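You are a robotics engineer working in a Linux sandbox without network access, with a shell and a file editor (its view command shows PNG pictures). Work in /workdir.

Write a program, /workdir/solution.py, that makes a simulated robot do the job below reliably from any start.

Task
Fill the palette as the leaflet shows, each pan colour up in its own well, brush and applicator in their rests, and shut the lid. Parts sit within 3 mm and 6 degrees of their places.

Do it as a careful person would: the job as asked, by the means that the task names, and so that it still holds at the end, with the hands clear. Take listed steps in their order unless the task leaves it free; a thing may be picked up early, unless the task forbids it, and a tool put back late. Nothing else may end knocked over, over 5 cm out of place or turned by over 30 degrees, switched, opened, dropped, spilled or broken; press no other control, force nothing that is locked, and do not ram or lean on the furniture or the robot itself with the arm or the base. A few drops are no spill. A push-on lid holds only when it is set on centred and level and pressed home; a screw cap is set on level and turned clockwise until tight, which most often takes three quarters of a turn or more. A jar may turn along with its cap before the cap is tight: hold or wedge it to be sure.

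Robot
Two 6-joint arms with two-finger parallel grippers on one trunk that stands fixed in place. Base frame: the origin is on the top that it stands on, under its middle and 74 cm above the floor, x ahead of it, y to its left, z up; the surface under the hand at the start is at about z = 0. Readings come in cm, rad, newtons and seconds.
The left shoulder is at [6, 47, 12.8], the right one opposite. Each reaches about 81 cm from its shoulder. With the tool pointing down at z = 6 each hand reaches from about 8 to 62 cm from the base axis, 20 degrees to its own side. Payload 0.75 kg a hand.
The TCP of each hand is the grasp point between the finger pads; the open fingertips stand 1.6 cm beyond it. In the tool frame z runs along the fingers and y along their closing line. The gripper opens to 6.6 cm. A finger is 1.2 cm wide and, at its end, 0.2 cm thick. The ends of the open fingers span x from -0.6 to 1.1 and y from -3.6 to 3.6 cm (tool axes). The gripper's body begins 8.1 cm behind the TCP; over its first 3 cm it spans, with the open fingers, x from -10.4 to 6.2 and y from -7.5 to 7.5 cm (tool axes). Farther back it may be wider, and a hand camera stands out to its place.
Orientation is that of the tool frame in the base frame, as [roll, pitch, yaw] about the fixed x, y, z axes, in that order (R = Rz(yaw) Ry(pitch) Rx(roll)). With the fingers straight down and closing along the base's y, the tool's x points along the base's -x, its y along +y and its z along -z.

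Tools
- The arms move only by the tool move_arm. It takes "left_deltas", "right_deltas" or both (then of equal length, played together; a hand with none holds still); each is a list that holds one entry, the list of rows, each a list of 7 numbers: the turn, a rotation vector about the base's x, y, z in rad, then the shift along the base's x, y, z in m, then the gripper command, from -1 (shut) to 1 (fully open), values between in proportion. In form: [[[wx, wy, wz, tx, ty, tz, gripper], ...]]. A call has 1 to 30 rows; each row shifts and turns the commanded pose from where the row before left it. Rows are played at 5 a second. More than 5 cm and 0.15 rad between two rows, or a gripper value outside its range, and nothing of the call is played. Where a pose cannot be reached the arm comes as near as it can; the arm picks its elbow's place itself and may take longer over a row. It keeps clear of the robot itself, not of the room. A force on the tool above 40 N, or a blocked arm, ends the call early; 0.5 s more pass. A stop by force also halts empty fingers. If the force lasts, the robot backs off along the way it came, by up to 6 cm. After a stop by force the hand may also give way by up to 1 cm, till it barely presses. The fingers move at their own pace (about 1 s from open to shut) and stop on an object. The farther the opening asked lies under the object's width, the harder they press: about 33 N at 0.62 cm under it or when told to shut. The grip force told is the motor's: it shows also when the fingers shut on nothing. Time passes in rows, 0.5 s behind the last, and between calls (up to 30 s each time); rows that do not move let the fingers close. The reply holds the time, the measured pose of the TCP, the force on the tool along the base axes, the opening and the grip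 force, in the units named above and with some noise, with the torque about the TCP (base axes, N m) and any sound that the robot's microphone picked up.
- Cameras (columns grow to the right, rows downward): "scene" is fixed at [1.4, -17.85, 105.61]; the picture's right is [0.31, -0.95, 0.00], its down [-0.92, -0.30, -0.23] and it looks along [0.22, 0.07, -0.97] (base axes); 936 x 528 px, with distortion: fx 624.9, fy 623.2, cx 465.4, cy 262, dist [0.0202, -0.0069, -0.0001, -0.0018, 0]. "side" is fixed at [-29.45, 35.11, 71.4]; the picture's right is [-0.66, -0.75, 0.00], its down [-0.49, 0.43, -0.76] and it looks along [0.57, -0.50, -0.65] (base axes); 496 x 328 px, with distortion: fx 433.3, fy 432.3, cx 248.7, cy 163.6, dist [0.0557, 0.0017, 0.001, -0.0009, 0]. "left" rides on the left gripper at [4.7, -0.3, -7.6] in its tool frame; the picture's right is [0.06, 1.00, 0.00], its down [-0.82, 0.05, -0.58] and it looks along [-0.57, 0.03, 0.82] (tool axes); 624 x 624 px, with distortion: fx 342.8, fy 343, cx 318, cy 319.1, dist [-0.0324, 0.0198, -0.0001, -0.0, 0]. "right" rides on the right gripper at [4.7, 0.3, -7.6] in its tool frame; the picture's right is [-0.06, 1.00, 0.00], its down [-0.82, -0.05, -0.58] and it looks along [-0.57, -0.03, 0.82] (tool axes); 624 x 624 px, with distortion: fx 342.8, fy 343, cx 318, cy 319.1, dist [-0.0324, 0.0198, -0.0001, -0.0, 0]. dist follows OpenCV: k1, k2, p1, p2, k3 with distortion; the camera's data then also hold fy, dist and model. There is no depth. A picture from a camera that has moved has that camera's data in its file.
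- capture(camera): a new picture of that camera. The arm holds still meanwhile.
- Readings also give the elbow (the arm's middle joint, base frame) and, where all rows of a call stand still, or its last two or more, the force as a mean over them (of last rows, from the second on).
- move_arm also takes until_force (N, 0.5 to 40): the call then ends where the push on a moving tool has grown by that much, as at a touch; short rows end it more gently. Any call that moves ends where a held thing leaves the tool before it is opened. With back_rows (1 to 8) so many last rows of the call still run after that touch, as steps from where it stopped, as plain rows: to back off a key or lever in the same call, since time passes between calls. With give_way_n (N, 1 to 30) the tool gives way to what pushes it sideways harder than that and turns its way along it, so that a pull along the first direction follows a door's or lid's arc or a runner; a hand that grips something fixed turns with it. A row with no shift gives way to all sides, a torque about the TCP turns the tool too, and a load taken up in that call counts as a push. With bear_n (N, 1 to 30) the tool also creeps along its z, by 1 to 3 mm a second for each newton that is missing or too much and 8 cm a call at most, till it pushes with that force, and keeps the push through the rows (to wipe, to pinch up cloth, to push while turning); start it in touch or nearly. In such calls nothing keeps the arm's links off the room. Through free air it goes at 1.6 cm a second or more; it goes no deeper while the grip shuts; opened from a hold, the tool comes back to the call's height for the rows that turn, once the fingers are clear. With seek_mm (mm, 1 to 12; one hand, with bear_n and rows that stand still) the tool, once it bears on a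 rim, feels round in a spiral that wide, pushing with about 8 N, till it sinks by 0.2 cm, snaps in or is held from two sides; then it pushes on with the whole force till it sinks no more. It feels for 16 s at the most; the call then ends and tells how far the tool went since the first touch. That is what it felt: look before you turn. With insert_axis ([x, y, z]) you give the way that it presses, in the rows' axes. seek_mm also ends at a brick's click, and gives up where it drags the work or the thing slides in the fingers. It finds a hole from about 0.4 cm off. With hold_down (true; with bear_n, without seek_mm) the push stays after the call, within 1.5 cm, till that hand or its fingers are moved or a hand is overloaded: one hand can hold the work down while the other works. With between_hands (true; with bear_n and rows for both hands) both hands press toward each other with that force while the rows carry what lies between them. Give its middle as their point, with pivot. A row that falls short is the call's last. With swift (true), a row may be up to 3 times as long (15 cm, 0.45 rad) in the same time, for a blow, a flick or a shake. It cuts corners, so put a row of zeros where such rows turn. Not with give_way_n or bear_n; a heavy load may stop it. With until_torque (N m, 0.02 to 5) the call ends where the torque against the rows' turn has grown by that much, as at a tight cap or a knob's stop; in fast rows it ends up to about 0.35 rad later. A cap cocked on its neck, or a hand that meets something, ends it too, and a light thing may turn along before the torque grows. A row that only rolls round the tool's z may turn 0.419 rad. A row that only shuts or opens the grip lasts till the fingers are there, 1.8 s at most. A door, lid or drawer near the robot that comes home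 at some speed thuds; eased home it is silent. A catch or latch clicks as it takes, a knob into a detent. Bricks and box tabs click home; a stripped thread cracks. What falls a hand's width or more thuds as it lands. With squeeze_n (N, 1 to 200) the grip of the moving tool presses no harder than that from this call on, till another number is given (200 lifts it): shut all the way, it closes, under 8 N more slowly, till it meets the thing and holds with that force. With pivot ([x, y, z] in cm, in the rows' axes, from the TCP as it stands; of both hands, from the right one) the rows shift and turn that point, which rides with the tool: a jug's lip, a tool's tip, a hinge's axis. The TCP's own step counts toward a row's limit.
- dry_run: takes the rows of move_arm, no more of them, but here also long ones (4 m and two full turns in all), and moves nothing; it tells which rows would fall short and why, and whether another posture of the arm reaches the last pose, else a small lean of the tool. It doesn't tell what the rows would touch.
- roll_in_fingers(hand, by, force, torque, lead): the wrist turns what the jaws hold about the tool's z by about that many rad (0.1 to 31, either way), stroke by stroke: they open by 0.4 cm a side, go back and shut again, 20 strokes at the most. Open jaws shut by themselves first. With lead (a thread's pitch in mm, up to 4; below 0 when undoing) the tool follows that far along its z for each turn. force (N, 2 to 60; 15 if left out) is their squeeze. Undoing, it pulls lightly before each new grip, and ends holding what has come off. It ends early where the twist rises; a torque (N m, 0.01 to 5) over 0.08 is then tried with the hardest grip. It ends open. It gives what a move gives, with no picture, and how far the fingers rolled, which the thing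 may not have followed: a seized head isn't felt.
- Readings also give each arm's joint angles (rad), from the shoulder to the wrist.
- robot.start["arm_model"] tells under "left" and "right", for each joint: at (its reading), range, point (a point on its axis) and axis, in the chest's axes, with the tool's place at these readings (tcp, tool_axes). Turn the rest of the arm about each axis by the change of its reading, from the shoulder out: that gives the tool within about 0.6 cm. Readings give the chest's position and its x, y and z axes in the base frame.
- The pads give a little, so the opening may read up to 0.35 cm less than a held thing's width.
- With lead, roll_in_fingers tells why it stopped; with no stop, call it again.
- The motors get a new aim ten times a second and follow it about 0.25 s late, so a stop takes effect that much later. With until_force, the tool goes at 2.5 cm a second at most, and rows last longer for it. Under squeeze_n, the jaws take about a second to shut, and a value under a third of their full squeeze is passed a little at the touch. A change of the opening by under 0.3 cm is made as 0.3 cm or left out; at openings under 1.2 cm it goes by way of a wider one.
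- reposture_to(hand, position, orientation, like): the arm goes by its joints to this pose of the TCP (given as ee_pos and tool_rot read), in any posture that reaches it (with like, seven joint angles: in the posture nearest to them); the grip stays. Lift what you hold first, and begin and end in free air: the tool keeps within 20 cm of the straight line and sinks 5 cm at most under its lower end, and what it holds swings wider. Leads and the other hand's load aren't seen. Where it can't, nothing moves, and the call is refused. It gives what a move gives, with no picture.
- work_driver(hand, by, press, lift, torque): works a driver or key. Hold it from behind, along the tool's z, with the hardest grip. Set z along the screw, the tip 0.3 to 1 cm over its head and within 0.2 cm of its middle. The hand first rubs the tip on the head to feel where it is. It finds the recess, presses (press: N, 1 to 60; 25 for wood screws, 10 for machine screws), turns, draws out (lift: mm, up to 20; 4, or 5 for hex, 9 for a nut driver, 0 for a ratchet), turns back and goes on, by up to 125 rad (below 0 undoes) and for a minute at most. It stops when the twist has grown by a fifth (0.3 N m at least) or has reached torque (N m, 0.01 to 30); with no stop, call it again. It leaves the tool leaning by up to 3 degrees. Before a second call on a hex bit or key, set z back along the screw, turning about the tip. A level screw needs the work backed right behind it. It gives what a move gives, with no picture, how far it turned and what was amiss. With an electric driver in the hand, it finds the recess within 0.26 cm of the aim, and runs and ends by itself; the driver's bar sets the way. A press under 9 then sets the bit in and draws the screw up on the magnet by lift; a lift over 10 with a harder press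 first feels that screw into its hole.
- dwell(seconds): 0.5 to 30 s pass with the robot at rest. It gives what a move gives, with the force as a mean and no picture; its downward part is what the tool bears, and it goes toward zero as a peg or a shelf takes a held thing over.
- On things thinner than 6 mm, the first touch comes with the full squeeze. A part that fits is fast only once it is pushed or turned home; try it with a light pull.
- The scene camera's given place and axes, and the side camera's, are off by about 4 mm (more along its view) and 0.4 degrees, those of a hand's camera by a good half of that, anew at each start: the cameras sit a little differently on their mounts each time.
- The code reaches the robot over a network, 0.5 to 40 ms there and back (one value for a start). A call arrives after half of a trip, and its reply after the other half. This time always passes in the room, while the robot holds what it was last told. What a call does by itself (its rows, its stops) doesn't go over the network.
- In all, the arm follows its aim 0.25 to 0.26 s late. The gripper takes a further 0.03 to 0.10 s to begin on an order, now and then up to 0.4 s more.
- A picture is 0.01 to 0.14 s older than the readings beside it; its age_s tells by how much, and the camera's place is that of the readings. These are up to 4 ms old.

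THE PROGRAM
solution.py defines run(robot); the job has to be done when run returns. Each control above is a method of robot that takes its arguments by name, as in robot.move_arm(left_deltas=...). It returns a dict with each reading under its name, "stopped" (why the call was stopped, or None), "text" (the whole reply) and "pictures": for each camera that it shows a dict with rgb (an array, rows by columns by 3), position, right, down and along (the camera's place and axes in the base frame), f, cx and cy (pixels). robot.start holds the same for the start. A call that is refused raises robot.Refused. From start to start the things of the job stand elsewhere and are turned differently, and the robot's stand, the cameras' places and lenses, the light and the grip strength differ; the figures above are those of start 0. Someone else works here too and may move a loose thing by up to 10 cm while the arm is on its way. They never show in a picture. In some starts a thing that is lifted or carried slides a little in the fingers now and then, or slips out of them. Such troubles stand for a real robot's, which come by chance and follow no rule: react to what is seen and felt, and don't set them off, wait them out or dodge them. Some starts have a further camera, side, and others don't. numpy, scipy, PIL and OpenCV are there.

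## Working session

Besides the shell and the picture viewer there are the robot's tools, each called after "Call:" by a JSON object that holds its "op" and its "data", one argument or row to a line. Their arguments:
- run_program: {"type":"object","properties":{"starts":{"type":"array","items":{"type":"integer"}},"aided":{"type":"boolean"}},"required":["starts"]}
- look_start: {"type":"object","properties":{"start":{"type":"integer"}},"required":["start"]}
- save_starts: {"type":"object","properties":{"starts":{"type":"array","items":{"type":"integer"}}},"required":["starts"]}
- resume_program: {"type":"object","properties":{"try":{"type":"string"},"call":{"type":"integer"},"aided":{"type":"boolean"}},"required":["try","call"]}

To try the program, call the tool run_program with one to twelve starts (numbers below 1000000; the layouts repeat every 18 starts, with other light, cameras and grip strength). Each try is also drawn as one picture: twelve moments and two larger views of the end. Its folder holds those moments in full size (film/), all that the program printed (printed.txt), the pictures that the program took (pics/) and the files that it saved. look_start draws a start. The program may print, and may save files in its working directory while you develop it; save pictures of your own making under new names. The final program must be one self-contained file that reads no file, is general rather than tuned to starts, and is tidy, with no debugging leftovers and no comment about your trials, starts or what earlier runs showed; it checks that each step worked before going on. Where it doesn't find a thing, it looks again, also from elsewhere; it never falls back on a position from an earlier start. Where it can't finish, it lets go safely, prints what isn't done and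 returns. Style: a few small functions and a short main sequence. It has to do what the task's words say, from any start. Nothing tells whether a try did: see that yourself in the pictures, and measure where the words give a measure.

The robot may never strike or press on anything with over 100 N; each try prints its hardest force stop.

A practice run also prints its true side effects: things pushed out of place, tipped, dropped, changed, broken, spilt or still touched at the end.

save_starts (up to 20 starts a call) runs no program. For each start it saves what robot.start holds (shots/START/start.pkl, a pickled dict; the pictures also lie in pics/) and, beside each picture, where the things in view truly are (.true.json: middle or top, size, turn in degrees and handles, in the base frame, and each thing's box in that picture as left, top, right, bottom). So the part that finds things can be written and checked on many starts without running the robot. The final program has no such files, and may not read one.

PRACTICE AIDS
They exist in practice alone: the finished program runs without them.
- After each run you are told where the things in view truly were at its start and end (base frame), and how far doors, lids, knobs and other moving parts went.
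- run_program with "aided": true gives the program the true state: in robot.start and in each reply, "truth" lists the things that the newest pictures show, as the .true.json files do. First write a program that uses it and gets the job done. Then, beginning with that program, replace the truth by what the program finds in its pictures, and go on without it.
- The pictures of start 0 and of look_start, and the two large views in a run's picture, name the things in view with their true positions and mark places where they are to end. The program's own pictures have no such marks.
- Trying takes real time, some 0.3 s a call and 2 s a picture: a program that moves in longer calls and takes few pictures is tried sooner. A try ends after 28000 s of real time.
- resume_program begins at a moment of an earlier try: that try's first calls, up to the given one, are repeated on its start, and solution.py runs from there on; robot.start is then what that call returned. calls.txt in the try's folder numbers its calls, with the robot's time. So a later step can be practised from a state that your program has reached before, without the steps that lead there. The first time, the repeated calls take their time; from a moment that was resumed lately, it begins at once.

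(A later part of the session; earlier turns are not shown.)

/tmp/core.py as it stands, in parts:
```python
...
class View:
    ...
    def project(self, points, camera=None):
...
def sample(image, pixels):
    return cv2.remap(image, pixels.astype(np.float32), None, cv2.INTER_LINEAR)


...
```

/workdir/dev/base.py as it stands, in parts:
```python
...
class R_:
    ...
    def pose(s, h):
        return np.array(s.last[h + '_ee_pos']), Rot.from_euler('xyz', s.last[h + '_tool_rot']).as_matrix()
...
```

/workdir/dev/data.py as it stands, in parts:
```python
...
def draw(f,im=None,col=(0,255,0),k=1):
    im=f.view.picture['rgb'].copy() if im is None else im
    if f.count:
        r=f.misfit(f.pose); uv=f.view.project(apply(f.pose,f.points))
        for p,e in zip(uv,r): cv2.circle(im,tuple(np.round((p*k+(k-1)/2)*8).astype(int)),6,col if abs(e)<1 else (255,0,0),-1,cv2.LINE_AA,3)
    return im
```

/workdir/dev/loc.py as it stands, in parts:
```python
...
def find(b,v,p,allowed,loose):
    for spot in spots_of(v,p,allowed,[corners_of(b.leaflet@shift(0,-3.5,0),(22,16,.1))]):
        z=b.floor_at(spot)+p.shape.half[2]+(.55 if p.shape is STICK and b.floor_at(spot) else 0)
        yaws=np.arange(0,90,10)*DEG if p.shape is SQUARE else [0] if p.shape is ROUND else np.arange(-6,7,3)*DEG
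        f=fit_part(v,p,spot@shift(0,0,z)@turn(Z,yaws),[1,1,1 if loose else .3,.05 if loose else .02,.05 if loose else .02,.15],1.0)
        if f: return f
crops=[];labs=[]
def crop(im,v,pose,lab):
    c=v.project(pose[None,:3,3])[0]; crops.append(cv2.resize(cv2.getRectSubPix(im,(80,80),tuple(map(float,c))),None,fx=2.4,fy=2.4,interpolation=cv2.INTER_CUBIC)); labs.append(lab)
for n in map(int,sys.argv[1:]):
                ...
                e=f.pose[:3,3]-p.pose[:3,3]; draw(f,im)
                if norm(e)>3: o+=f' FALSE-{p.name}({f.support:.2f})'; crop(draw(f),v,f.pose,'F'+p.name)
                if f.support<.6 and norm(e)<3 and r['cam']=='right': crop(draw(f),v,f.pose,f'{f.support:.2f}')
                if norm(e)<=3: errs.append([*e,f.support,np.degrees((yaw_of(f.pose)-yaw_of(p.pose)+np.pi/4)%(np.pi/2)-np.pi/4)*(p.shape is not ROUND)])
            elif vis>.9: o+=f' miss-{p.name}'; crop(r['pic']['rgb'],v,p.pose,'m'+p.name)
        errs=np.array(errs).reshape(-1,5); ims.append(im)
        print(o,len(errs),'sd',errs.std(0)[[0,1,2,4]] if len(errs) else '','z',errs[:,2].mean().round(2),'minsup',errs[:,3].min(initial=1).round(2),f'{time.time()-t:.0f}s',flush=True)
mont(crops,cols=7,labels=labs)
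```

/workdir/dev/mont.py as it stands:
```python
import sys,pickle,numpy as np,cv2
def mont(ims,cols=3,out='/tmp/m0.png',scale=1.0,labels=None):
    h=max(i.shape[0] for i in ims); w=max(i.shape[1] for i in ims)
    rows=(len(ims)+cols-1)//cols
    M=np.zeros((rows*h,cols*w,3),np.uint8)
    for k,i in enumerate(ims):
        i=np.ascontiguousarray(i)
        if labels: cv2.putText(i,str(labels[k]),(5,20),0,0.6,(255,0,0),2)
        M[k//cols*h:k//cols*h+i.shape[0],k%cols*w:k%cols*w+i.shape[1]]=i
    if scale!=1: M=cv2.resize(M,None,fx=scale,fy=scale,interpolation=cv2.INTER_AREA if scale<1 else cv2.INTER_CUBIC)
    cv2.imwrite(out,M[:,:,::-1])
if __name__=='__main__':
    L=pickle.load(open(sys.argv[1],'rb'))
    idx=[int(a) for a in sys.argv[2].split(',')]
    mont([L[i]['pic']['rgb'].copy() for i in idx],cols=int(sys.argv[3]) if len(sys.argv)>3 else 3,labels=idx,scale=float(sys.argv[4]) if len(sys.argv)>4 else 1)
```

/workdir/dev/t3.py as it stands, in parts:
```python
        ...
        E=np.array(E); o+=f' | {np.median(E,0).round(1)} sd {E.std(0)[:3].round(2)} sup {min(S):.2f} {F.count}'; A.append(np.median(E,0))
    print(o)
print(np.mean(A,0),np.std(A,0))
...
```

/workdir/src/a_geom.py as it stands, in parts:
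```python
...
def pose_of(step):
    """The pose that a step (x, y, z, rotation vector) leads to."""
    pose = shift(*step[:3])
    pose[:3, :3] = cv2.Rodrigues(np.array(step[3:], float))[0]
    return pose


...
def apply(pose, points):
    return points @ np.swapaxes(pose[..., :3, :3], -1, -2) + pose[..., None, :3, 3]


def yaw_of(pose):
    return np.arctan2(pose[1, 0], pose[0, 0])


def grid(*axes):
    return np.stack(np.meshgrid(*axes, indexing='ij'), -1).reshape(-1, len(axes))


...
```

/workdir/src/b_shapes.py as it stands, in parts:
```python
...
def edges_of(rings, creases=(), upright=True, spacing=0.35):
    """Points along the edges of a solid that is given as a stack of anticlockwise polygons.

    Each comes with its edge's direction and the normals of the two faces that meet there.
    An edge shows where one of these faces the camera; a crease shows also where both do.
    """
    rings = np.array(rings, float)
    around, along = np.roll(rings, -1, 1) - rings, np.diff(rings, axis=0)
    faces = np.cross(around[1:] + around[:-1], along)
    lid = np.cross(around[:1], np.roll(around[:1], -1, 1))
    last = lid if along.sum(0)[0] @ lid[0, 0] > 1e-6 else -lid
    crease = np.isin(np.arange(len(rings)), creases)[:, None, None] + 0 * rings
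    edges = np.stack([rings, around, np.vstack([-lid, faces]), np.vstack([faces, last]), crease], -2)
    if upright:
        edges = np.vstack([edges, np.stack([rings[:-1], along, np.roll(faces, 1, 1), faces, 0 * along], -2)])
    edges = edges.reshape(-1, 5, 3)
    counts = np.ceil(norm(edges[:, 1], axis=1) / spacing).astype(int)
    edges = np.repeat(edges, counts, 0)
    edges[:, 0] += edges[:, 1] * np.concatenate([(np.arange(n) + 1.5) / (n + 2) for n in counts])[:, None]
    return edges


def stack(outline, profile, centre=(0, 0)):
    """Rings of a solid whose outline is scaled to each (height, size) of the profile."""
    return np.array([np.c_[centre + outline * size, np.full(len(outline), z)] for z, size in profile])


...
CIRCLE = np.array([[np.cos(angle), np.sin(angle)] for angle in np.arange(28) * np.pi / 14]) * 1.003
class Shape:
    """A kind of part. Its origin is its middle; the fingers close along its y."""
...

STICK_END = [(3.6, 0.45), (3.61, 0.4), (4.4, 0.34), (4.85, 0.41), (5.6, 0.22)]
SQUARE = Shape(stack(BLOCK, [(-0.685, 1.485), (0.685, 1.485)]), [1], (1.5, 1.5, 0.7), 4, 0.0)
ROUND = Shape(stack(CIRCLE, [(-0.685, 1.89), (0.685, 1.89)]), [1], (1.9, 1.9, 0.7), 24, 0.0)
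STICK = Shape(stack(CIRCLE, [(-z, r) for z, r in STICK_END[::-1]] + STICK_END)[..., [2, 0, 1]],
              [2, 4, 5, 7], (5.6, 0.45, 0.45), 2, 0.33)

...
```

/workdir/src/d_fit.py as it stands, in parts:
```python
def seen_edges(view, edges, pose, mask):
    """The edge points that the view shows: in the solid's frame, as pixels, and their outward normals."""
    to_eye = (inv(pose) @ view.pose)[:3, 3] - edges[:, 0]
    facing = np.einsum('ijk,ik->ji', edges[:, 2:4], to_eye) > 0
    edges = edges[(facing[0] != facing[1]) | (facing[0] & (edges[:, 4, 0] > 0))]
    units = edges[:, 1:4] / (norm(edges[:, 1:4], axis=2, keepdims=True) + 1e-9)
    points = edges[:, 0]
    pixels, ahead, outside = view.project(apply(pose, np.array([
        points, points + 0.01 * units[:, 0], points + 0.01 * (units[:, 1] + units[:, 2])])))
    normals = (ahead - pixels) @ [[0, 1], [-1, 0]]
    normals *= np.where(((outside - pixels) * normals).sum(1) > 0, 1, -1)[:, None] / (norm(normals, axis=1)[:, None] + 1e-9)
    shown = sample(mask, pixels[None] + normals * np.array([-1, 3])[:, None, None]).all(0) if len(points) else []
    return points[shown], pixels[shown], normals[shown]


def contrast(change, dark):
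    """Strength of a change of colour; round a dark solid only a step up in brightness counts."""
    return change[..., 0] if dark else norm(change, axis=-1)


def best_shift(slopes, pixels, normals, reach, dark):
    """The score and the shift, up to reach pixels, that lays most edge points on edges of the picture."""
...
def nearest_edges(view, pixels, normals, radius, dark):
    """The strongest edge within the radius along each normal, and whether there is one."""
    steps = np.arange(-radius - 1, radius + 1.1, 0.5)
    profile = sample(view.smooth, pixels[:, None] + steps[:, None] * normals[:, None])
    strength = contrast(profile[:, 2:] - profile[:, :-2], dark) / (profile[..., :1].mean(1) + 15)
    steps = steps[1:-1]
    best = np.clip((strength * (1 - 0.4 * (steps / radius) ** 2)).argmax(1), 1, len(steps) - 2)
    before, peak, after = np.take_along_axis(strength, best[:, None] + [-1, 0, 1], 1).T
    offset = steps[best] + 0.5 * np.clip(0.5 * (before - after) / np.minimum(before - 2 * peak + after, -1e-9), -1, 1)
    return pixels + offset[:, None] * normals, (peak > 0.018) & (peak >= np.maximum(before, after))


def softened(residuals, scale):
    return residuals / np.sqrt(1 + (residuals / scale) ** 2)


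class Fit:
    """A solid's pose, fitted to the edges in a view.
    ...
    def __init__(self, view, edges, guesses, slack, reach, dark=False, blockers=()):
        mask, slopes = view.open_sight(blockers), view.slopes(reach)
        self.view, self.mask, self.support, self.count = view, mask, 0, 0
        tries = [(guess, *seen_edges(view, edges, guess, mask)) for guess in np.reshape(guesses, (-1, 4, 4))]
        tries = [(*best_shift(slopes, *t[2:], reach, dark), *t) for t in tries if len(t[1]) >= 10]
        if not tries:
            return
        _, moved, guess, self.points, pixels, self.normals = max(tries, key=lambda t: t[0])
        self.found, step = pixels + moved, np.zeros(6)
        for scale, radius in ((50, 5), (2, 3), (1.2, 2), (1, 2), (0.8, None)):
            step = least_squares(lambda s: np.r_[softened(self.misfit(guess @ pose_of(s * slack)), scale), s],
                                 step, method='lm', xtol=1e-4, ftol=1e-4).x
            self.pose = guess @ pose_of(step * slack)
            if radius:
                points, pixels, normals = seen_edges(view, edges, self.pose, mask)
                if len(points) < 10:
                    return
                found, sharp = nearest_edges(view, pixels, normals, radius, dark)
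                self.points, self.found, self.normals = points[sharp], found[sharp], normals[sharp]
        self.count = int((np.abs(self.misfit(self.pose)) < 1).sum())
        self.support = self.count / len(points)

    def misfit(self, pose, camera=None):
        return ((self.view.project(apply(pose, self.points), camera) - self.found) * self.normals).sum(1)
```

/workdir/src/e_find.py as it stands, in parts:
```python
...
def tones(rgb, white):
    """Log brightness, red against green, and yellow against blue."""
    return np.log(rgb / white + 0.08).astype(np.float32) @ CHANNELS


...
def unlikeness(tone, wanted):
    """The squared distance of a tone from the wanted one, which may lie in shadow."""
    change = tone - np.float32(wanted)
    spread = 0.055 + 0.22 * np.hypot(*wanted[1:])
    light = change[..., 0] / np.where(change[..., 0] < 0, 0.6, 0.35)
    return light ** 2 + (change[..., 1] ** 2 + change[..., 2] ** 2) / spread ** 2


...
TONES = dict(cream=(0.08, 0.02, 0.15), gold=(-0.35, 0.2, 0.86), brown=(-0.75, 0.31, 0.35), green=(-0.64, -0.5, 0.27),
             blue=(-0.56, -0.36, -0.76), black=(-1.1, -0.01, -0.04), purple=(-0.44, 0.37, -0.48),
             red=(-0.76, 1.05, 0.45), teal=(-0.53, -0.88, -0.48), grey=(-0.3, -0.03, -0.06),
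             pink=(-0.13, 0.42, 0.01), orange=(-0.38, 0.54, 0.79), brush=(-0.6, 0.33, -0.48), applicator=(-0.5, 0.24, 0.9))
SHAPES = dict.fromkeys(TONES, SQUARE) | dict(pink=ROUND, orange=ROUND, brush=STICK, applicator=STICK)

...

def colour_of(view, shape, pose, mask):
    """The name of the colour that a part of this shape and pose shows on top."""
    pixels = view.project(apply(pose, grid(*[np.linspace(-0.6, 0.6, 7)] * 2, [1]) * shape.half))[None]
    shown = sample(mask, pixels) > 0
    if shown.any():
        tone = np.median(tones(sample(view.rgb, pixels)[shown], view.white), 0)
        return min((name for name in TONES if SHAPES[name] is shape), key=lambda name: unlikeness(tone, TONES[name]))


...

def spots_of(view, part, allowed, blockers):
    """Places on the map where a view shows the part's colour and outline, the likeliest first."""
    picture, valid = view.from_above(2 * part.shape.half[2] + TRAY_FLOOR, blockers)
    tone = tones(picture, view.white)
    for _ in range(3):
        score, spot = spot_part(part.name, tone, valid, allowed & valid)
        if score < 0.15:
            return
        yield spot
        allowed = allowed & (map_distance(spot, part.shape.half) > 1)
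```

View /tmp/m0.png

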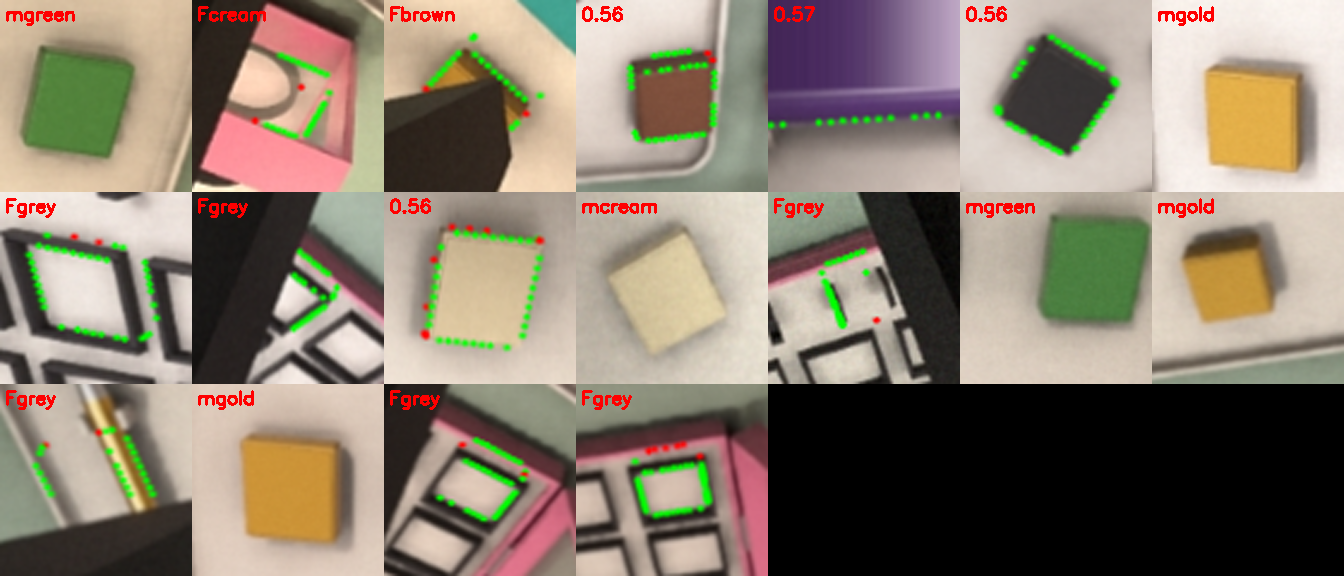

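```bash
cd /workdir; python - <<'E'
s=open('src/d_fit.py').read()
a=s.index('def seen_edges'); b=s.index('def contrast')
s=s[:a]+'''def seen_edges(view, edges, pose, mask):
    """The edge points that the view shows: in the solid's frame, as pixels, their outward normals,
    and which of them lie on the outline."""
    to_eye = (inv(pose) @ view.pose)[:3, 3] - edges[:, 0]
    facing = np.einsum('ijk,ik->ji', edges[:, 2:4], to_eye) / norm(to_eye, axis=1)
    outline = facing[0] * facing[1] < 0
    keep = outline | ((facing.min(0) > 0.3) & (edges[:, 4, 0] > 0))
    points, along, face, other_face, _ = np.moveaxis(edges[keep], 1, 0)
    pixels, ahead, outside = view.project(apply(pose, np.array([
        points, points + 0.01 * along, points + 0.01 * (face + other_face)])))
    normals = unit((ahead - pixels) @ [[0, 1], [-1, 0]])
    normals *= np.where(((outside - pixels) * normals).sum(1) > 0, 1, -1)[:, None]
    shown = sample(mask, pixels[None] + normals * np.array([-1, 3])[:, None, None]).all(0) if len(points) else []
    return points[shown], pixels[shown], normals[shown], outline[keep][shown]


'''+s[b:]
a=s.index('        tries = [(guess'); b=s.index('    def misfit')
s=s[:a]+'''        tries = [(guess, *seen_edges(view, edges, guess, mask)[:3]) for guess in np.reshape(guesses, (-1, 4, 4))]
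        tries = [(*best_shift(slopes, *t[2:], reach, dark), *t) for t in tries if len(t[1]) >= 10]
        if not tries:
            return
        _, moved, guess, points, pixels, normals = max(tries, key=lambda t: t[0])
        found, sharp, step = pixels + moved, np.ones(len(points)), np.zeros(6)

        def misfit(step):
            return sharp * ((view.project(apply(guess @ pose_of(step * slack), points)) - found) * normals).sum(1)
        for scale, radius in ((50, 5), (2, 3), (1.2, 2), (1, 2), (0.8, None)):
            step = least_squares(lambda s: np.r_[softened(misfit(s), scale), s], step, method='lm', xtol=1e-4, ftol=1e-4).x
            self.pose = guess @ pose_of(step * slack)
            if radius:
                points, pixels, normals, outline = seen_edges(view, edges, self.pose, mask)
                if outline.sum() < 10:
                    return
                found, sharp = nearest_edges(view, pixels, normals, radius, dark)
        self.points, self.hits = points, sharp & (np.abs(misfit(step)) < 1)
        self.count, self.support = self.hits.sum(), self.hits[outline].mean()


'''
open('src/d_fit.py','w').write(s)
s=open('src/b_shapes.py').read()
s=s.replace('''    edges[:, 0] += edges[:, 1] * np.concatenate([(np.arange(n) + 1.5) / (n + 2) for n in counts])[:, None]
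''','''    edges[:, 0] += edges[:, 1] * np.concatenate([(np.arange(n) + 1.5) / (n + 2) for n in counts])[:, None]
    edges[:, 1:4] = unit(edges[:, 1:4])
''')
open('src/b_shapes.py','w').write(s)
s=open('src/a_geom.py').read()
s=s.replace('''def yaw_of''','''def unit(vectors):
    return vectors / (norm(vectors, axis=-1, keepdims=True) + 1e-9)


def yaw_of''')
open('src/a_geom.py','w').write(s)
s=open('dev/data.py').read()
s=s.replace("r=f.misfit(f.pose); uv","r=np.where(f.hits,0,9); uv")
open('dev/data.py','w').write(s)
s=open('src/e_find.py').read()
a=s.index('def colour_of'); b=s.index('def spots_of')
s=s[:a]+'''def top_tone(view, shape, pose, mask):
    """The tone that a part shows on top, and how much of that top is in sight."""
    pixels = view.project(apply(pose, grid(*[np.linspace(-0.6, 0.6, 7)] * 2, [1]) * shape.half))[None]
    shown = sample(mask, pixels) > 0
    return np.median(tones(sample(view.rgb, pixels)[shown], view.white), 0) if shown.any() else BARE, shown.mean()


def fit_part(view, part, guesses, slack, reach, blockers=()):
    """The part's pose within reach (cm) of the guesses, or None if its outline and colour are not seen there."""
    distance = norm(np.reshape(guesses, (-1, 4, 4))[0, :3, 3] - view.pose[:3, 3])
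    fit = Fit(view, part.shape.edges, guesses, slack, int(reach * view.picture['f'] / distance) + 2, False, blockers)
    if fit.support < 0.6:
        return None
    tone, shown = top_tone(view, part.shape, fit.pose, fit.mask)
    fit.tone = tone
    rivals = [BARE] + [TONES[name] for name in TONES if SHAPES[name] is part.shape]
    if shown > 0.6 and min(rivals, key=lambda rival: unlikeness(tone, rival)) == TONES[part.name]:
        return fit


'''+s[b:]
s=s.replace("SHAPES = dict.fromkeys","BARE = (0.1, 0, 0)\nSHAPES = dict.fromkeys")
open('src/e_find.py','w').write(s)
s=open('dev/loc.py').read()
s=s.replace("if norm(e)<=3: errs.append","if norm(e)<=3: T.setdefault(p.name,[]).append([*f.tone,f.support]); errs.append").replace("crops=[];","T={};crops=[];")
s=s.replace("print(o,len(errs)","if ' ' in o: print(o,len(errs)").replace("f.support<.6 and","f.support<.7 and")
s+="\nfor k,v in T.items(): v=np.array(v); print(k,len(v),v.mean(0),v.min(0),v.max(0))\n"
open('dev/loc.py','w').write(s)
E
dev/pd loc.py 18 19 20 21 22 24 25 26 27 29 30 31 32 33 35
```

```text
19r miss-cream miss-brush 5 sd [0.09 0.08 0.06 0.57] z -0.16 minsup 0.81 2s
19l miss-applicator 6 sd [0.08 0.1  0.1  0.4 ] z -0.32 minsup 0.64 3s
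20r miss-grey 6 sd [0.04 0.02 0.03 0.7 ] z -0.13 minsup 0.61 2s
20l miss-applicator 5 sd [0.1  0.11 0.14 0.58] z -0.38 minsup 0.82 4s
21l FALSE-cream(0.81) miss-applicator 5 sd [0.21 0.21 0.15 1.08] z -0.1 minsup 0.83 3s
22r miss-brush 6 sd [0.15 0.14 0.07 0.66] z -0.18 minsup 0.7 2s
22l miss-gold 6 sd [0.12 0.13 0.04 0.72] z -0.72 minsup 0.6 3s
22l miss-applicator 5 sd [0.11 0.16 0.19 0.91] z -0.84 minsup 0.73 3s
24r miss-cream 5 sd [0.05 0.02 0.11 0.26] z -0.12 minsup 0.75 2s
24l miss-gold miss-applicator 5 sd [0.07 0.08 0.2  0.38] z -0.47 minsup 0.68 3s
24l miss-applicator 6 sd [0.14 0.22 0.31 0.3 ] z -0.53 minsup 0.78 2s
25l miss-gold 6 sd [0.27 0.39 0.25 1.31] z -0.68 minsup 0.65 2s
25l miss-applicator 5 sd [0.29 0.4  0.15 1.53] z -0.74 minsup 0.73 2s
26l FALSE-blue(0.67) 6 sd [0.08 0.13 0.23 0.62] z -0.05 minsup 0.61 2s
26l miss-applicator 5 sd [0.13 0.16 0.29 0.76] z 0.37 minsup 0.73 3s
27r miss-brush 6 sd [0.08 0.1  0.09 0.55] z -0.22 minsup 0.7 2s
27r miss-brush 6 sd [0.08 0.08 0.14 0.44] z -0.13 minsup 0.73 2s
27l miss-applicator 6 sd [0.14 0.12 0.13 0.54] z -0.29 minsup 0.68 3s
27l miss-applicator 5 sd [0.12 0.19 0.24 0.66] z -0.37 minsup 0.73 3s
29l miss-gold miss-applicator 5 sd [0.11 0.11 0.32 0.22] z -0.75 minsup 0.68 3s
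29l miss-applicator 5 sd [0.07 0.09 0.29 0.34] z -0.63 minsup 0.73 3s
29l miss-gold 5 sd [0.1  0.06 0.12 0.37] z -0.47 minsup 0.64 3s
30r miss-brush 5 sd [0.09 0.05 0.11 0.29] z -0.22 minsup 0.8 2s
30l FALSE-black(0.70) miss-applicator 6 sd [0.07 0.08 0.13 0.38] z -0.59 minsup 0.64 3s
30l miss-applicator 5 sd [0.07 0.11 0.2  0.38] z -0.22 minsup 0.75 3s
31r miss-brush 6 sd [0.12 0.06 0.13 0.71] z -0.2 minsup 0.73 2s
31l miss-gold miss-applicator 5 sd [0.1  0.07 0.1  0.42] z -0.47 minsup 0.73 3s
31l miss-applicator 5 sd [0.09 0.08 0.18 0.2 ] z -0.3 minsup 0.7 2s
32r miss-brush 6 sd [0.04 0.04 0.13 0.49] z -0.2 minsup 0.7 2s
32l miss-applicator 6 sd [0.17 0.23 0.52 0.49] z -0.82 minsup 0.61 3s
32l miss-applicator 5 sd [0.05 0.07 0.19 0.38] z -0.18 minsup 0.73 2s
33l miss-applicator 6 sd [0.18 0.22 0.26 0.71] z -0.68 minsup 0.64 3s
33l miss-applicator 5 sd [0.14 0.08 0.21 0.6 ] z -0.47 minsup 0.73 3s
35l miss-applicator 6 sd [0.26 0.3  0.31 1.24] z -0.45 minsup 0.61 3s
cream 23 [0.06 0.02 0.13 0.76] [-0.11 -0.02  0.07  0.61] [0.2  0.04 0.16 0.95]
brown 25 [-0.77  0.33  0.35  0.86] [-0.98  0.29  0.31  0.66] [-0.59  0.35  0.38  0.98]
black 26 [-1.09 -0.01 -0.05  0.87] [-1.22 -0.02 -0.07  0.68] [-0.89  0.01 -0.02  0.98]
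purple 24 [-0.42  0.37 -0.49  0.86] [-0.59  0.36 -0.52  0.68] [-0.32  0.4  -0.45  0.98]
grey 26 [-0.34 -0.03 -0.07  0.86] [-0.46 -0.04 -0.09  0.7 ] [-0.24 -0.01 -0.06  1.  ]
pink 27 [-0.24  0.43  0.02  0.83] [-0.58  0.41  0.    0.67] [-0.07  0.45  0.04  0.95]
brush 20 [-0.63  0.25 -0.39  0.68] [-0.82  0.18 -0.45  0.6 ] [-0.43  0.32 -0.3   0.76]
gold 23 [-0.41  0.2   0.86  0.73] [-0.67  0.17  0.83  0.61] [-0.31  0.24  0.91  0.88]
green 39 [-0.7  -0.47  0.27  0.82] [-0.8  -0.52  0.23  0.66] [-0.62 -0.39  0.35  0.95]
blue 38 [-0.58 -0.35 -0.75  0.83] [-0.69 -0.39 -0.8   0.61] [-0.47 -0.28 -0.63  0.98]
red 38 [-0.77  1.02  0.44  0.82] [-0.93  0.95  0.41  0.64] [-0.65  1.09  0.52  0.93]
teal 39 [-0.54 -0.85 -0.46  0.78] [-0.62 -0.96 -0.51  0.61] [-0.46 -0.74 -0.35  0.89]
orange 39 [-0.39  0.5   0.76  0.82] [-0.58  0.37  0.62  0.66] [-0.31  0.58  0.84  0.92]
applicator 6 [-0.63  0.2   0.81  0.67] [-0.76  0.07  0.43  0.6 ] [-0.28  0.24  0.93  0.72]
```

View /tmp/m0.png

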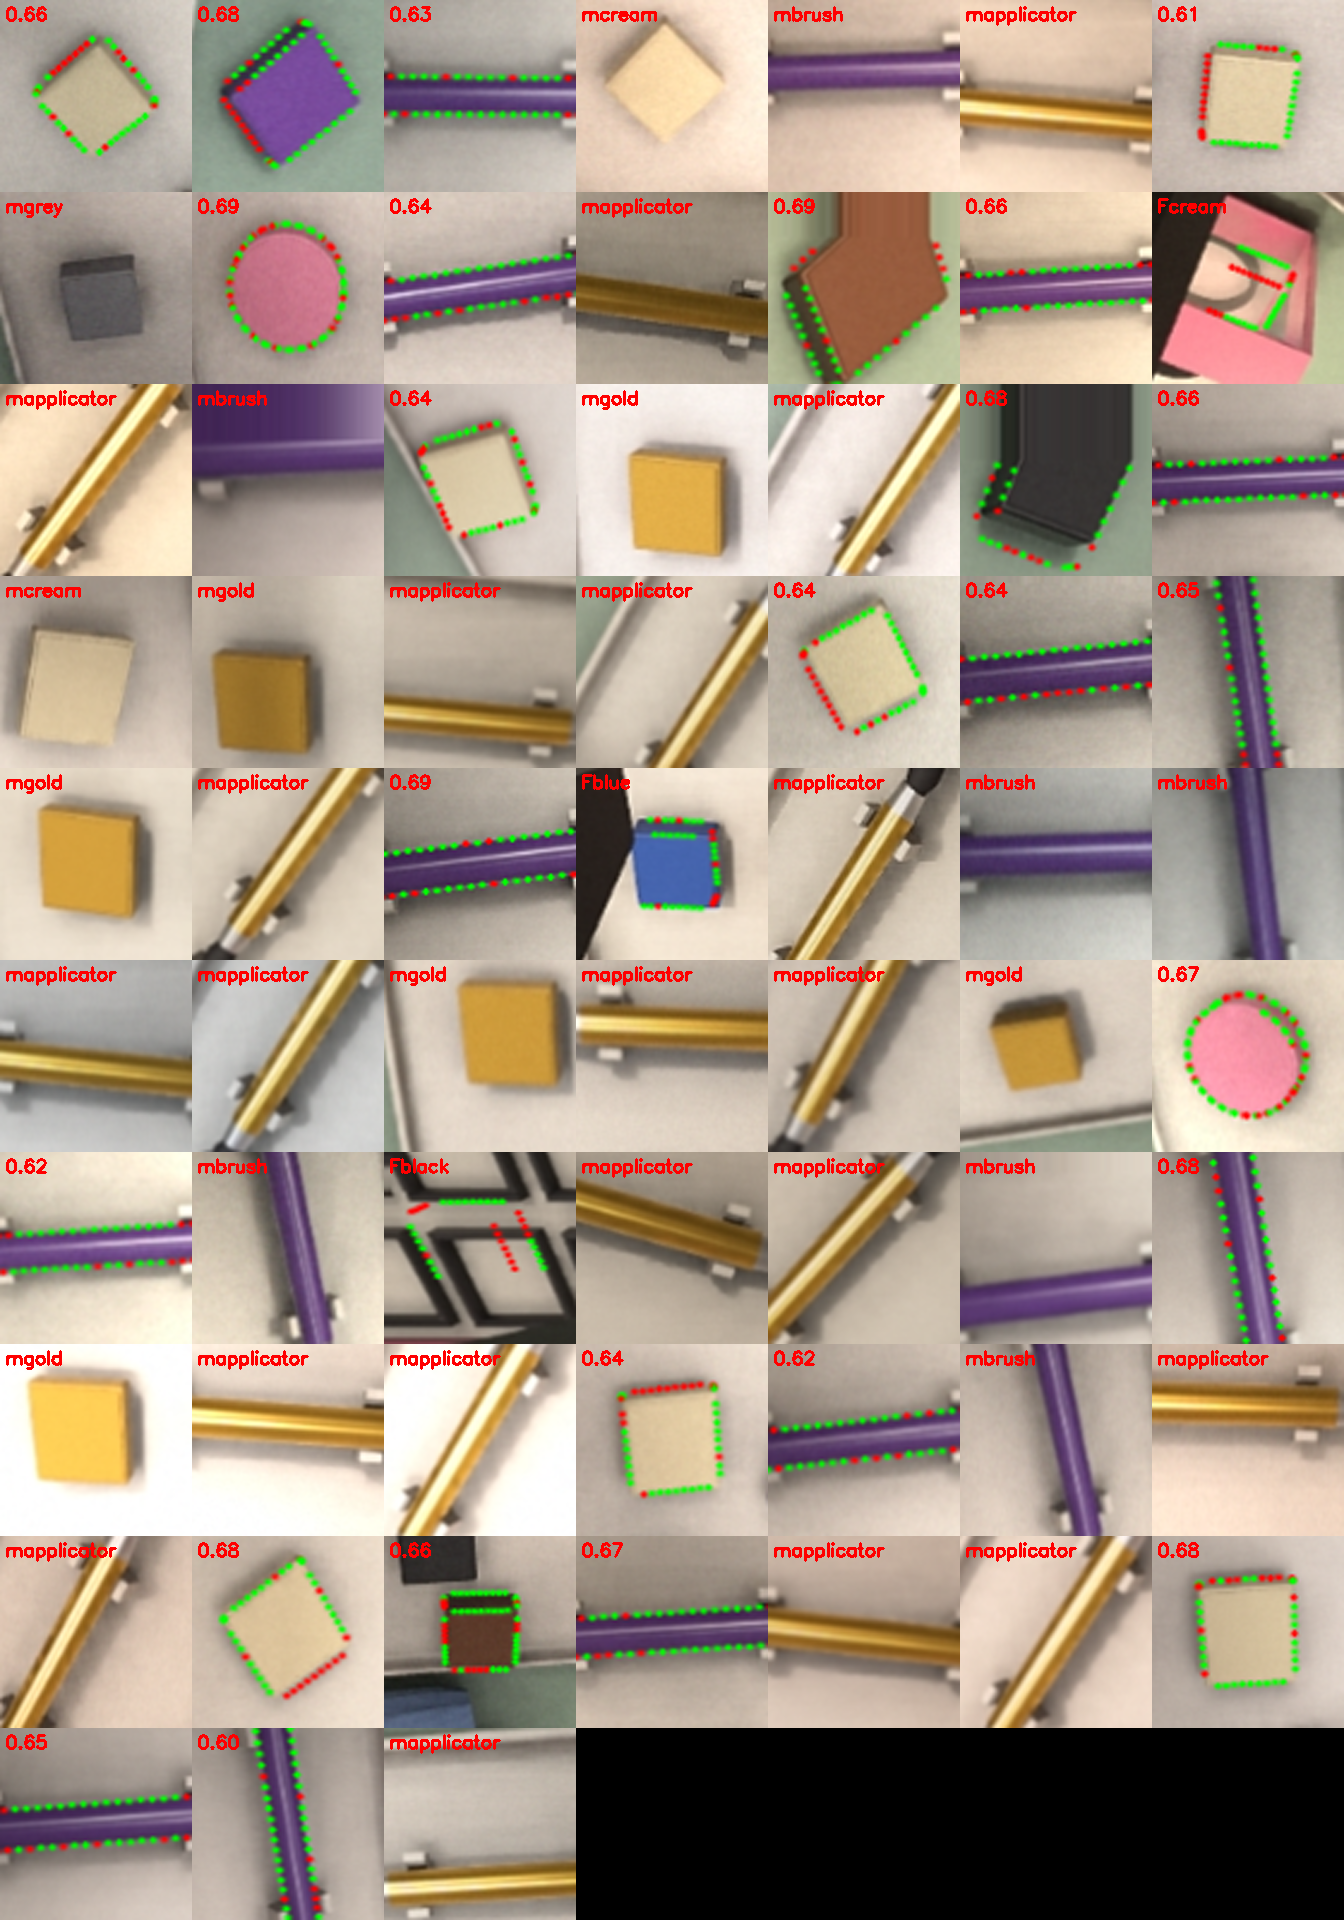

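```bash
cd /workdir; cat > /tmp/v2.py <<'E'
from lay18 import *
from mont import mont
A=pickle.load(open('../runs/004_start1/log.pkl','rb')); B=pickle.load(open('../runs/005_start1/log.pkl','rb'))
ims=[A[i]['pic']['rgb'][60:380,150:470].copy() for i in (5,6,7,10)]+[B[i]['pic']['rgb'][60:380,150:470].copy() for i in (6,7)]+[cv2.resize(B[i]['pic']['rgb'],(320,320),interpolation=cv2.INTER_AREA) for i in (10,11)]
mont(ims,cols=4,scale=1.2)
E
dev/pd /tmp/v2.py
```

```text
(no output)
```

View /tmp/m0.png

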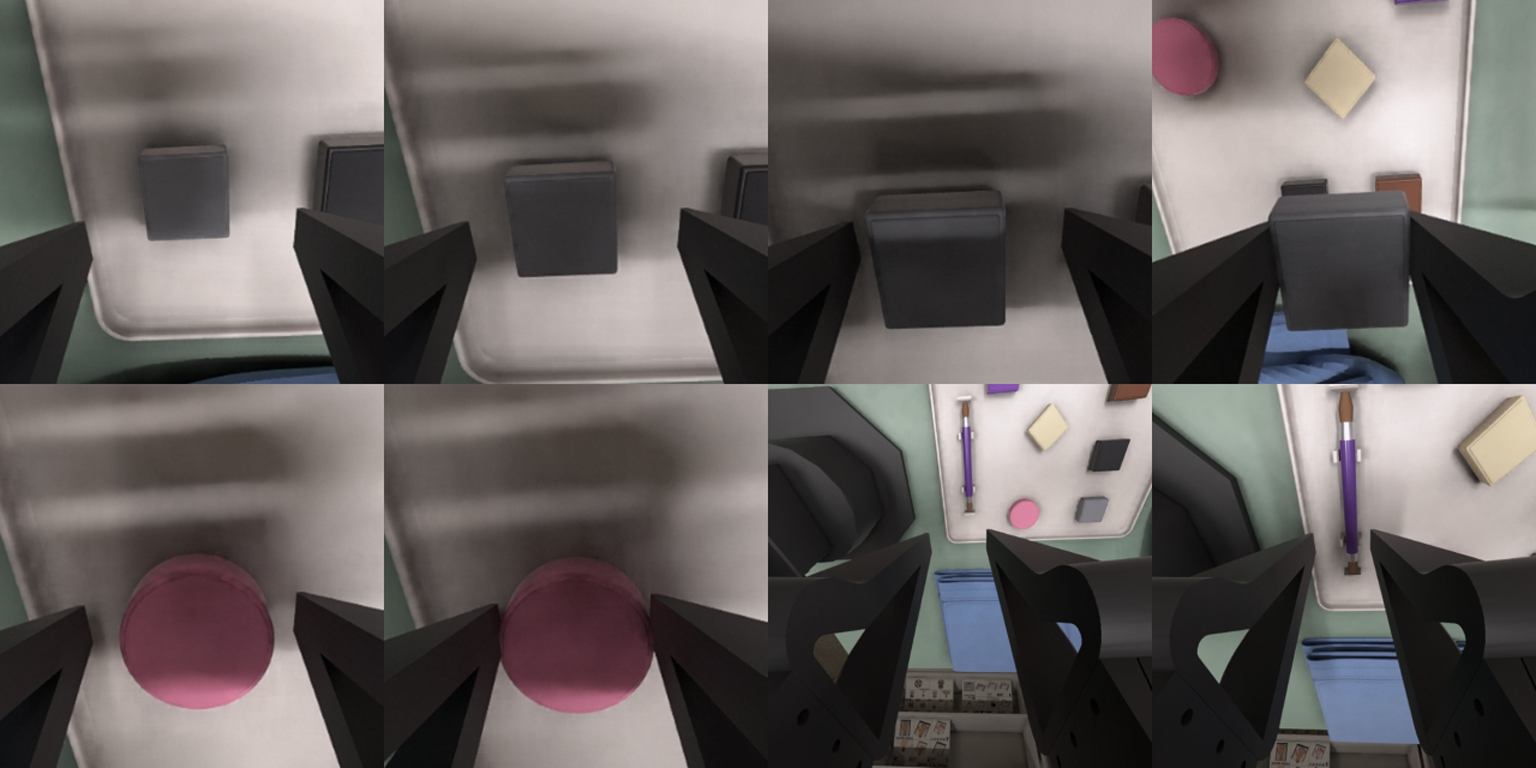

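```bash
cd /workdir; python - <<'E'
s=open('src/d_fit.py').read()
s=s.replace("self.points, self.hits = points, sharp & (np.abs(misfit(step)) < 1)","self.points, self.hits = points, sharp & (np.abs(misfit(step)) < 1.5)")
s=s.replace("((50, 5), (2, 3), (1.2, 2), (1, 2), (0.8, None))","((50, 5), (2, 3), (1.5, 2.5), (1.2, 2.5), (1, None))")
open('src/d_fit.py','w').write(s)
s=open('src/b_shapes.py').read()
s=s.replace("STICK_END = [(3.6, 0.45), (3.61, 0.4), (4.4, 0.34), (4.85, 0.41), (5.6, 0.22)]","STICK_PROFILE = [(-5.5, 0.3), (-4.4, 0.38), (-3.6, 0.455), (3.6, 0.455), (4.4, 0.38), (5.5, 0.3)]")
s=s.replace('''STICK = Shape(stack(CIRCLE, [(-z, r) for z, r in STICK_END[::-1]] + STICK_END)[..., [2, 0, 1]],
              [2, 4, 5, 7], (5.6, 0.45, 0.45), 2, 0.33)''','''STICK = Shape(stack(CIRCLE[::2], STICK_PROFILE)[..., [2, 0, 1]], [1, 2, 3, 4], (5.6, 0.45, 0.45), 2, 0.33)''')
open('src/b_shapes.py','w').write(s)
s=open('src/e_find.py').read()
a=s.index('def top_tone'); b=s.index('def spots_of')
s=s[:a]+'''def shows_colour(fit, part):
    """Whether the top of a fitted solid is in sight and has the part's colour, for the light on the floor round it."""
    view, half = fit.view, part.shape.half
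    top = view.project(apply(fit.pose, grid(*[np.linspace(-0.6, 0.6, 7)] * 2, [0.9]) * half))[None]
    floor = view.project(apply(fit.pose, np.c_[np.sign(CIRCLE) * np.minimum(1, 1.5 * np.abs(CIRCLE)) * (half[:2] + 0.8),
                                               np.full(len(CIRCLE), -half[2])]))[None]
    shown = sample(fit.mask, top) > 0
    if shown.mean() < 0.6:
        return False
    light = np.percentile((sample(view.rgb, floor) / view.white).max(-1), 75)
    tone = fit.tone = np.median(tones(sample(view.rgb, top)[shown], view.white * light), 0)
    rivals = [BARE] + [TONES[name] for name in TONES if SHAPES[name] is part.shape]
    return min(rivals, key=lambda rival: unlikeness(tone, rival)) == TONES[part.name]


def fit_part(view, part, guesses, slack, reach, blockers=()):
    """The part's outline, fitted within reach (cm) of the guesses."""
    distance = norm(np.reshape(guesses, (-1, 4, 4))[0, :3, 3] - view.pose[:3, 3])
    return Fit(view, part.shape.edges, guesses, slack, int(reach * view.picture['f'] / distance) + 2, False, blockers)


'''+s[b:]
open('src/e_find.py','w').write(s)
s=open('dev/loc.py').read()
s=s.replace("        if f: return f","        if f.support>.55 and shows_colour(f,p): return f\n        if norm(spot[:2,3]-p.pose[:2,3])<3: why[p.name]=f'({f.support:.2f} {getattr(f,\"tone\",\"\")})'; bad[p.name]=f")
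s=s.replace("o+=f' miss-{p.name}'; crop(r['pic']['rgb'],v,p.pose,'m'+p.name)","o+=f' miss-{p.name}'+why.get(p.name,''); crop(draw(bad[p.name]) if p.name in bad else r['pic']['rgb'],v,p.pose,'m'+p.name)").replace("errs=[]","errs=[]; why={}; bad={}")
s=s.replace("if f.support<.7 and","if f.support<.0 and").replace("(80,80)","(160,160)").replace("fx=2.4,fy=2.4","fx=1.4,fy=1.4").replace("cols=7","cols=6")
s=s.replace("print(o,len(errs),'sd',errs.std(0)[[0,1,2,4]] if len(errs) else '','z',errs[:,2].mean().round(2),'minsup',errs[:,3].min(initial=1).round(2),f'{time.time()-t:.0f}s',flush=True)","print(o)")
open('dev/loc.py','w').write(s)
E
dev/pd loc.py 18 19 20 21 22 24 25 26 27 29 30 31 32 33 35
```

```text
20r miss-grey
21l FALSE-cream(0.81)
22r miss-brush(0.64 )
22l miss-gold(0.48 )
24r miss-cream(0.52 )
26l FALSE-gold(0.77) FALSE-blue(0.83)
26l FALSE-pink(0.56)
27r miss-brush(0.55 )
cream 24 [0.05 0.02 0.13 0.78] [-0.02 -0.02  0.07  0.59] [0.31 0.04 0.16 0.98]
brown 25 [-0.75  0.33  0.35  0.9 ] [-0.87  0.3   0.32  0.68] [-0.47  0.36  0.39  0.98]
black 26 [-1.08 -0.01 -0.05  0.91] [-1.21 -0.02 -0.07  0.76] [-0.84  0.01 -0.02  0.98]
purple 24 [-0.48  0.37 -0.48  0.9 ] [-0.57  0.35 -0.52  0.68] [-0.22  0.39 -0.45  0.95]
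grey 26 [-0.29 -0.03 -0.07  0.91] [-0.34 -0.04 -0.09  0.77] [-0.22 -0.01 -0.06  1.  ]
pink 27 [-0.16  0.44  0.02  0.87] [-0.26  0.41  0.    0.77] [-0.09  0.47  0.04  0.95]
brush 25 [-0.68  0.25 -0.39  0.7 ] [-0.79  0.18 -0.45  0.57] [-0.53  0.32 -0.3   0.82]
gold 27 [-0.41  0.2   0.86  0.75] [-0.55  0.17  0.82  0.57] [-0.3   0.24  0.91  0.89]
green 39 [-0.64 -0.48  0.27  0.85] [-0.69 -0.53  0.23  0.66] [-0.61 -0.39  0.35  0.98]
blue 38 [-0.57 -0.35 -0.75  0.86] [-0.66 -0.39 -0.81  0.68] [-0.47 -0.28 -0.64  1.  ]
red 38 [-0.73  1.03  0.45  0.87] [-0.82  0.95  0.41  0.75] [-0.65  1.1   0.52  0.98]
teal 39 [-0.53 -0.85 -0.46  0.81] [-0.58 -0.97 -0.51  0.64] [-0.46 -0.74 -0.35  0.98]
orange 39 [-0.4   0.5   0.76  0.85] [-0.49  0.37  0.62  0.69] [-0.32  0.58  0.85  0.98]
applicator 27 [-0.48  0.17  0.69  0.67] [-0.78  0.04  0.33  0.56] [-0.07  0.26  0.96  0.76]
```

View /tmp/m0.png

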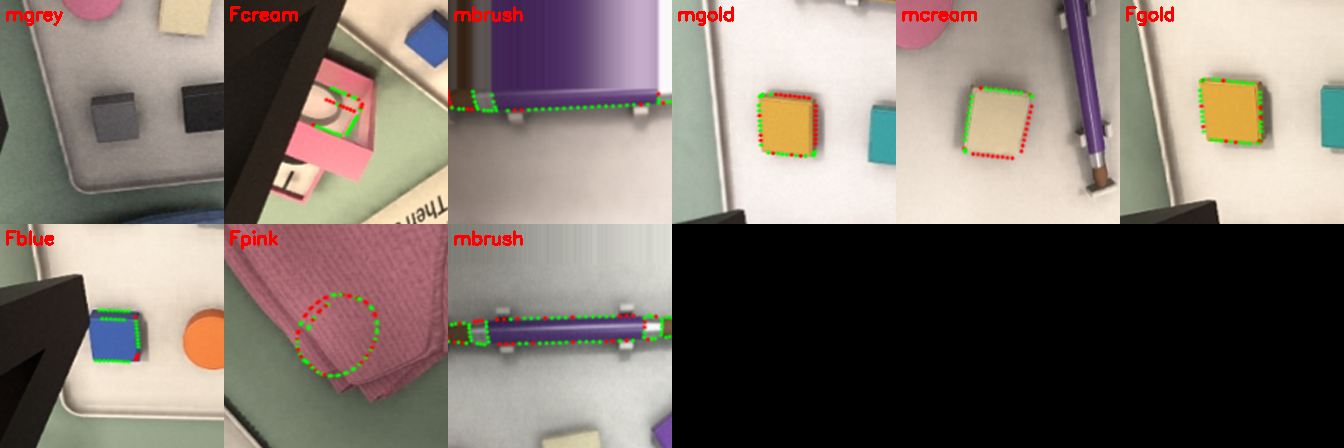

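```bash
cd /workdir; python - <<'E'
s=open('src/d_fit.py').read()
a=s.index("    steps = steps[1:-1]"); b=s.index("def softened")
s=s[:a]+'''    before, peak, after = strength[:, :-2], strength[:, 1:-1], strength[:, 2:]
    offsets = steps[2:-2] + 0.25 * (before - after) / np.minimum(before - 2 * peak + after, -1e-9)
    merit = np.where((peak > 0.018) & (peak >= np.maximum(before, after)), peak * (1 - 0.4 * (steps[2:-2] / radius) ** 2), 0)
    best = np.arange(len(pixels)), merit.argmax(1)
    return pixels + np.clip(offsets[best], -radius, radius)[:, None] * normals, merit[best] > 0


'''+s[b:]
open('src/d_fit.py','w').write(s)
E
sed -i 's/f.support>.55/f.support>.7/; s/norm(e)>3/norm(e)>4/; s/norm(e)<=3/norm(e)<=4/' dev/loc.py; dev/pd loc.py 18 19 20 21 22 24 25 26 27 29 30 31 32 33 35
```

```text
20r miss-grey
21l FALSE-cream(0.87)
22r miss-brush(0.82 )
24r miss-cream(0.59 )
25r miss-cream(0.64 )
31l FALSE-brown(0.73)
cream 23 [0.05 0.02 0.13 0.91] [-0.02 -0.02  0.07  0.7 ] [0.3  0.04 0.16 1.  ]
brown 25 [-0.75  0.33  0.35  0.99] [-0.87  0.3   0.32  0.89] [-0.46  0.36  0.39  1.  ]
black 26 [-1.08 -0.01 -0.05  0.99] [-1.21 -0.02 -0.07  0.88] [-0.84  0.01 -0.02  1.  ]
purple 24 [-0.48  0.37 -0.48  0.99] [-0.57  0.35 -0.52  0.84] [-0.22  0.39 -0.45  1.  ]
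grey 26 [-0.29 -0.03 -0.07  0.98] [-0.34 -0.04 -0.09  0.86] [-0.22 -0.01 -0.06  1.  ]
pink 27 [-0.16  0.44  0.02  0.98] [-0.26  0.41  0.    0.94] [-0.08  0.47  0.04  1.  ]
brush 26 [-0.68  0.25 -0.39  0.89] [-0.79  0.18 -0.45  0.8 ] [-0.52  0.32 -0.31  0.95]
gold 29 [-0.4   0.2   0.86  0.91] [-0.55  0.17  0.82  0.7 ] [-0.3   0.24  0.91  1.  ]
green 39 [-0.64 -0.48  0.27  0.98] [-0.69 -0.53  0.23  0.91] [-0.61 -0.39  0.35  1.  ]
blue 39 [-0.57 -0.35 -0.75  0.95] [-0.66 -0.39 -0.81  0.82] [-0.47 -0.28 -0.64  1.  ]
red 38 [-0.73  1.03  0.45  1.  ] [-0.82  0.95  0.41  1.  ] [-0.65  1.1   0.52  1.  ]
teal 39 [-0.53 -0.85 -0.46  0.93] [-0.58 -0.97 -0.51  0.77] [-0.46 -0.74 -0.35  1.  ]
orange 39 [-0.4   0.5   0.76  0.97] [-0.49  0.37  0.62  0.86] [-0.32  0.58  0.85  1.  ]
applicator 27 [-0.48  0.17  0.7   0.88] [-0.78  0.04  0.32  0.74] [-0.12  0.26  0.96  0.94]
```

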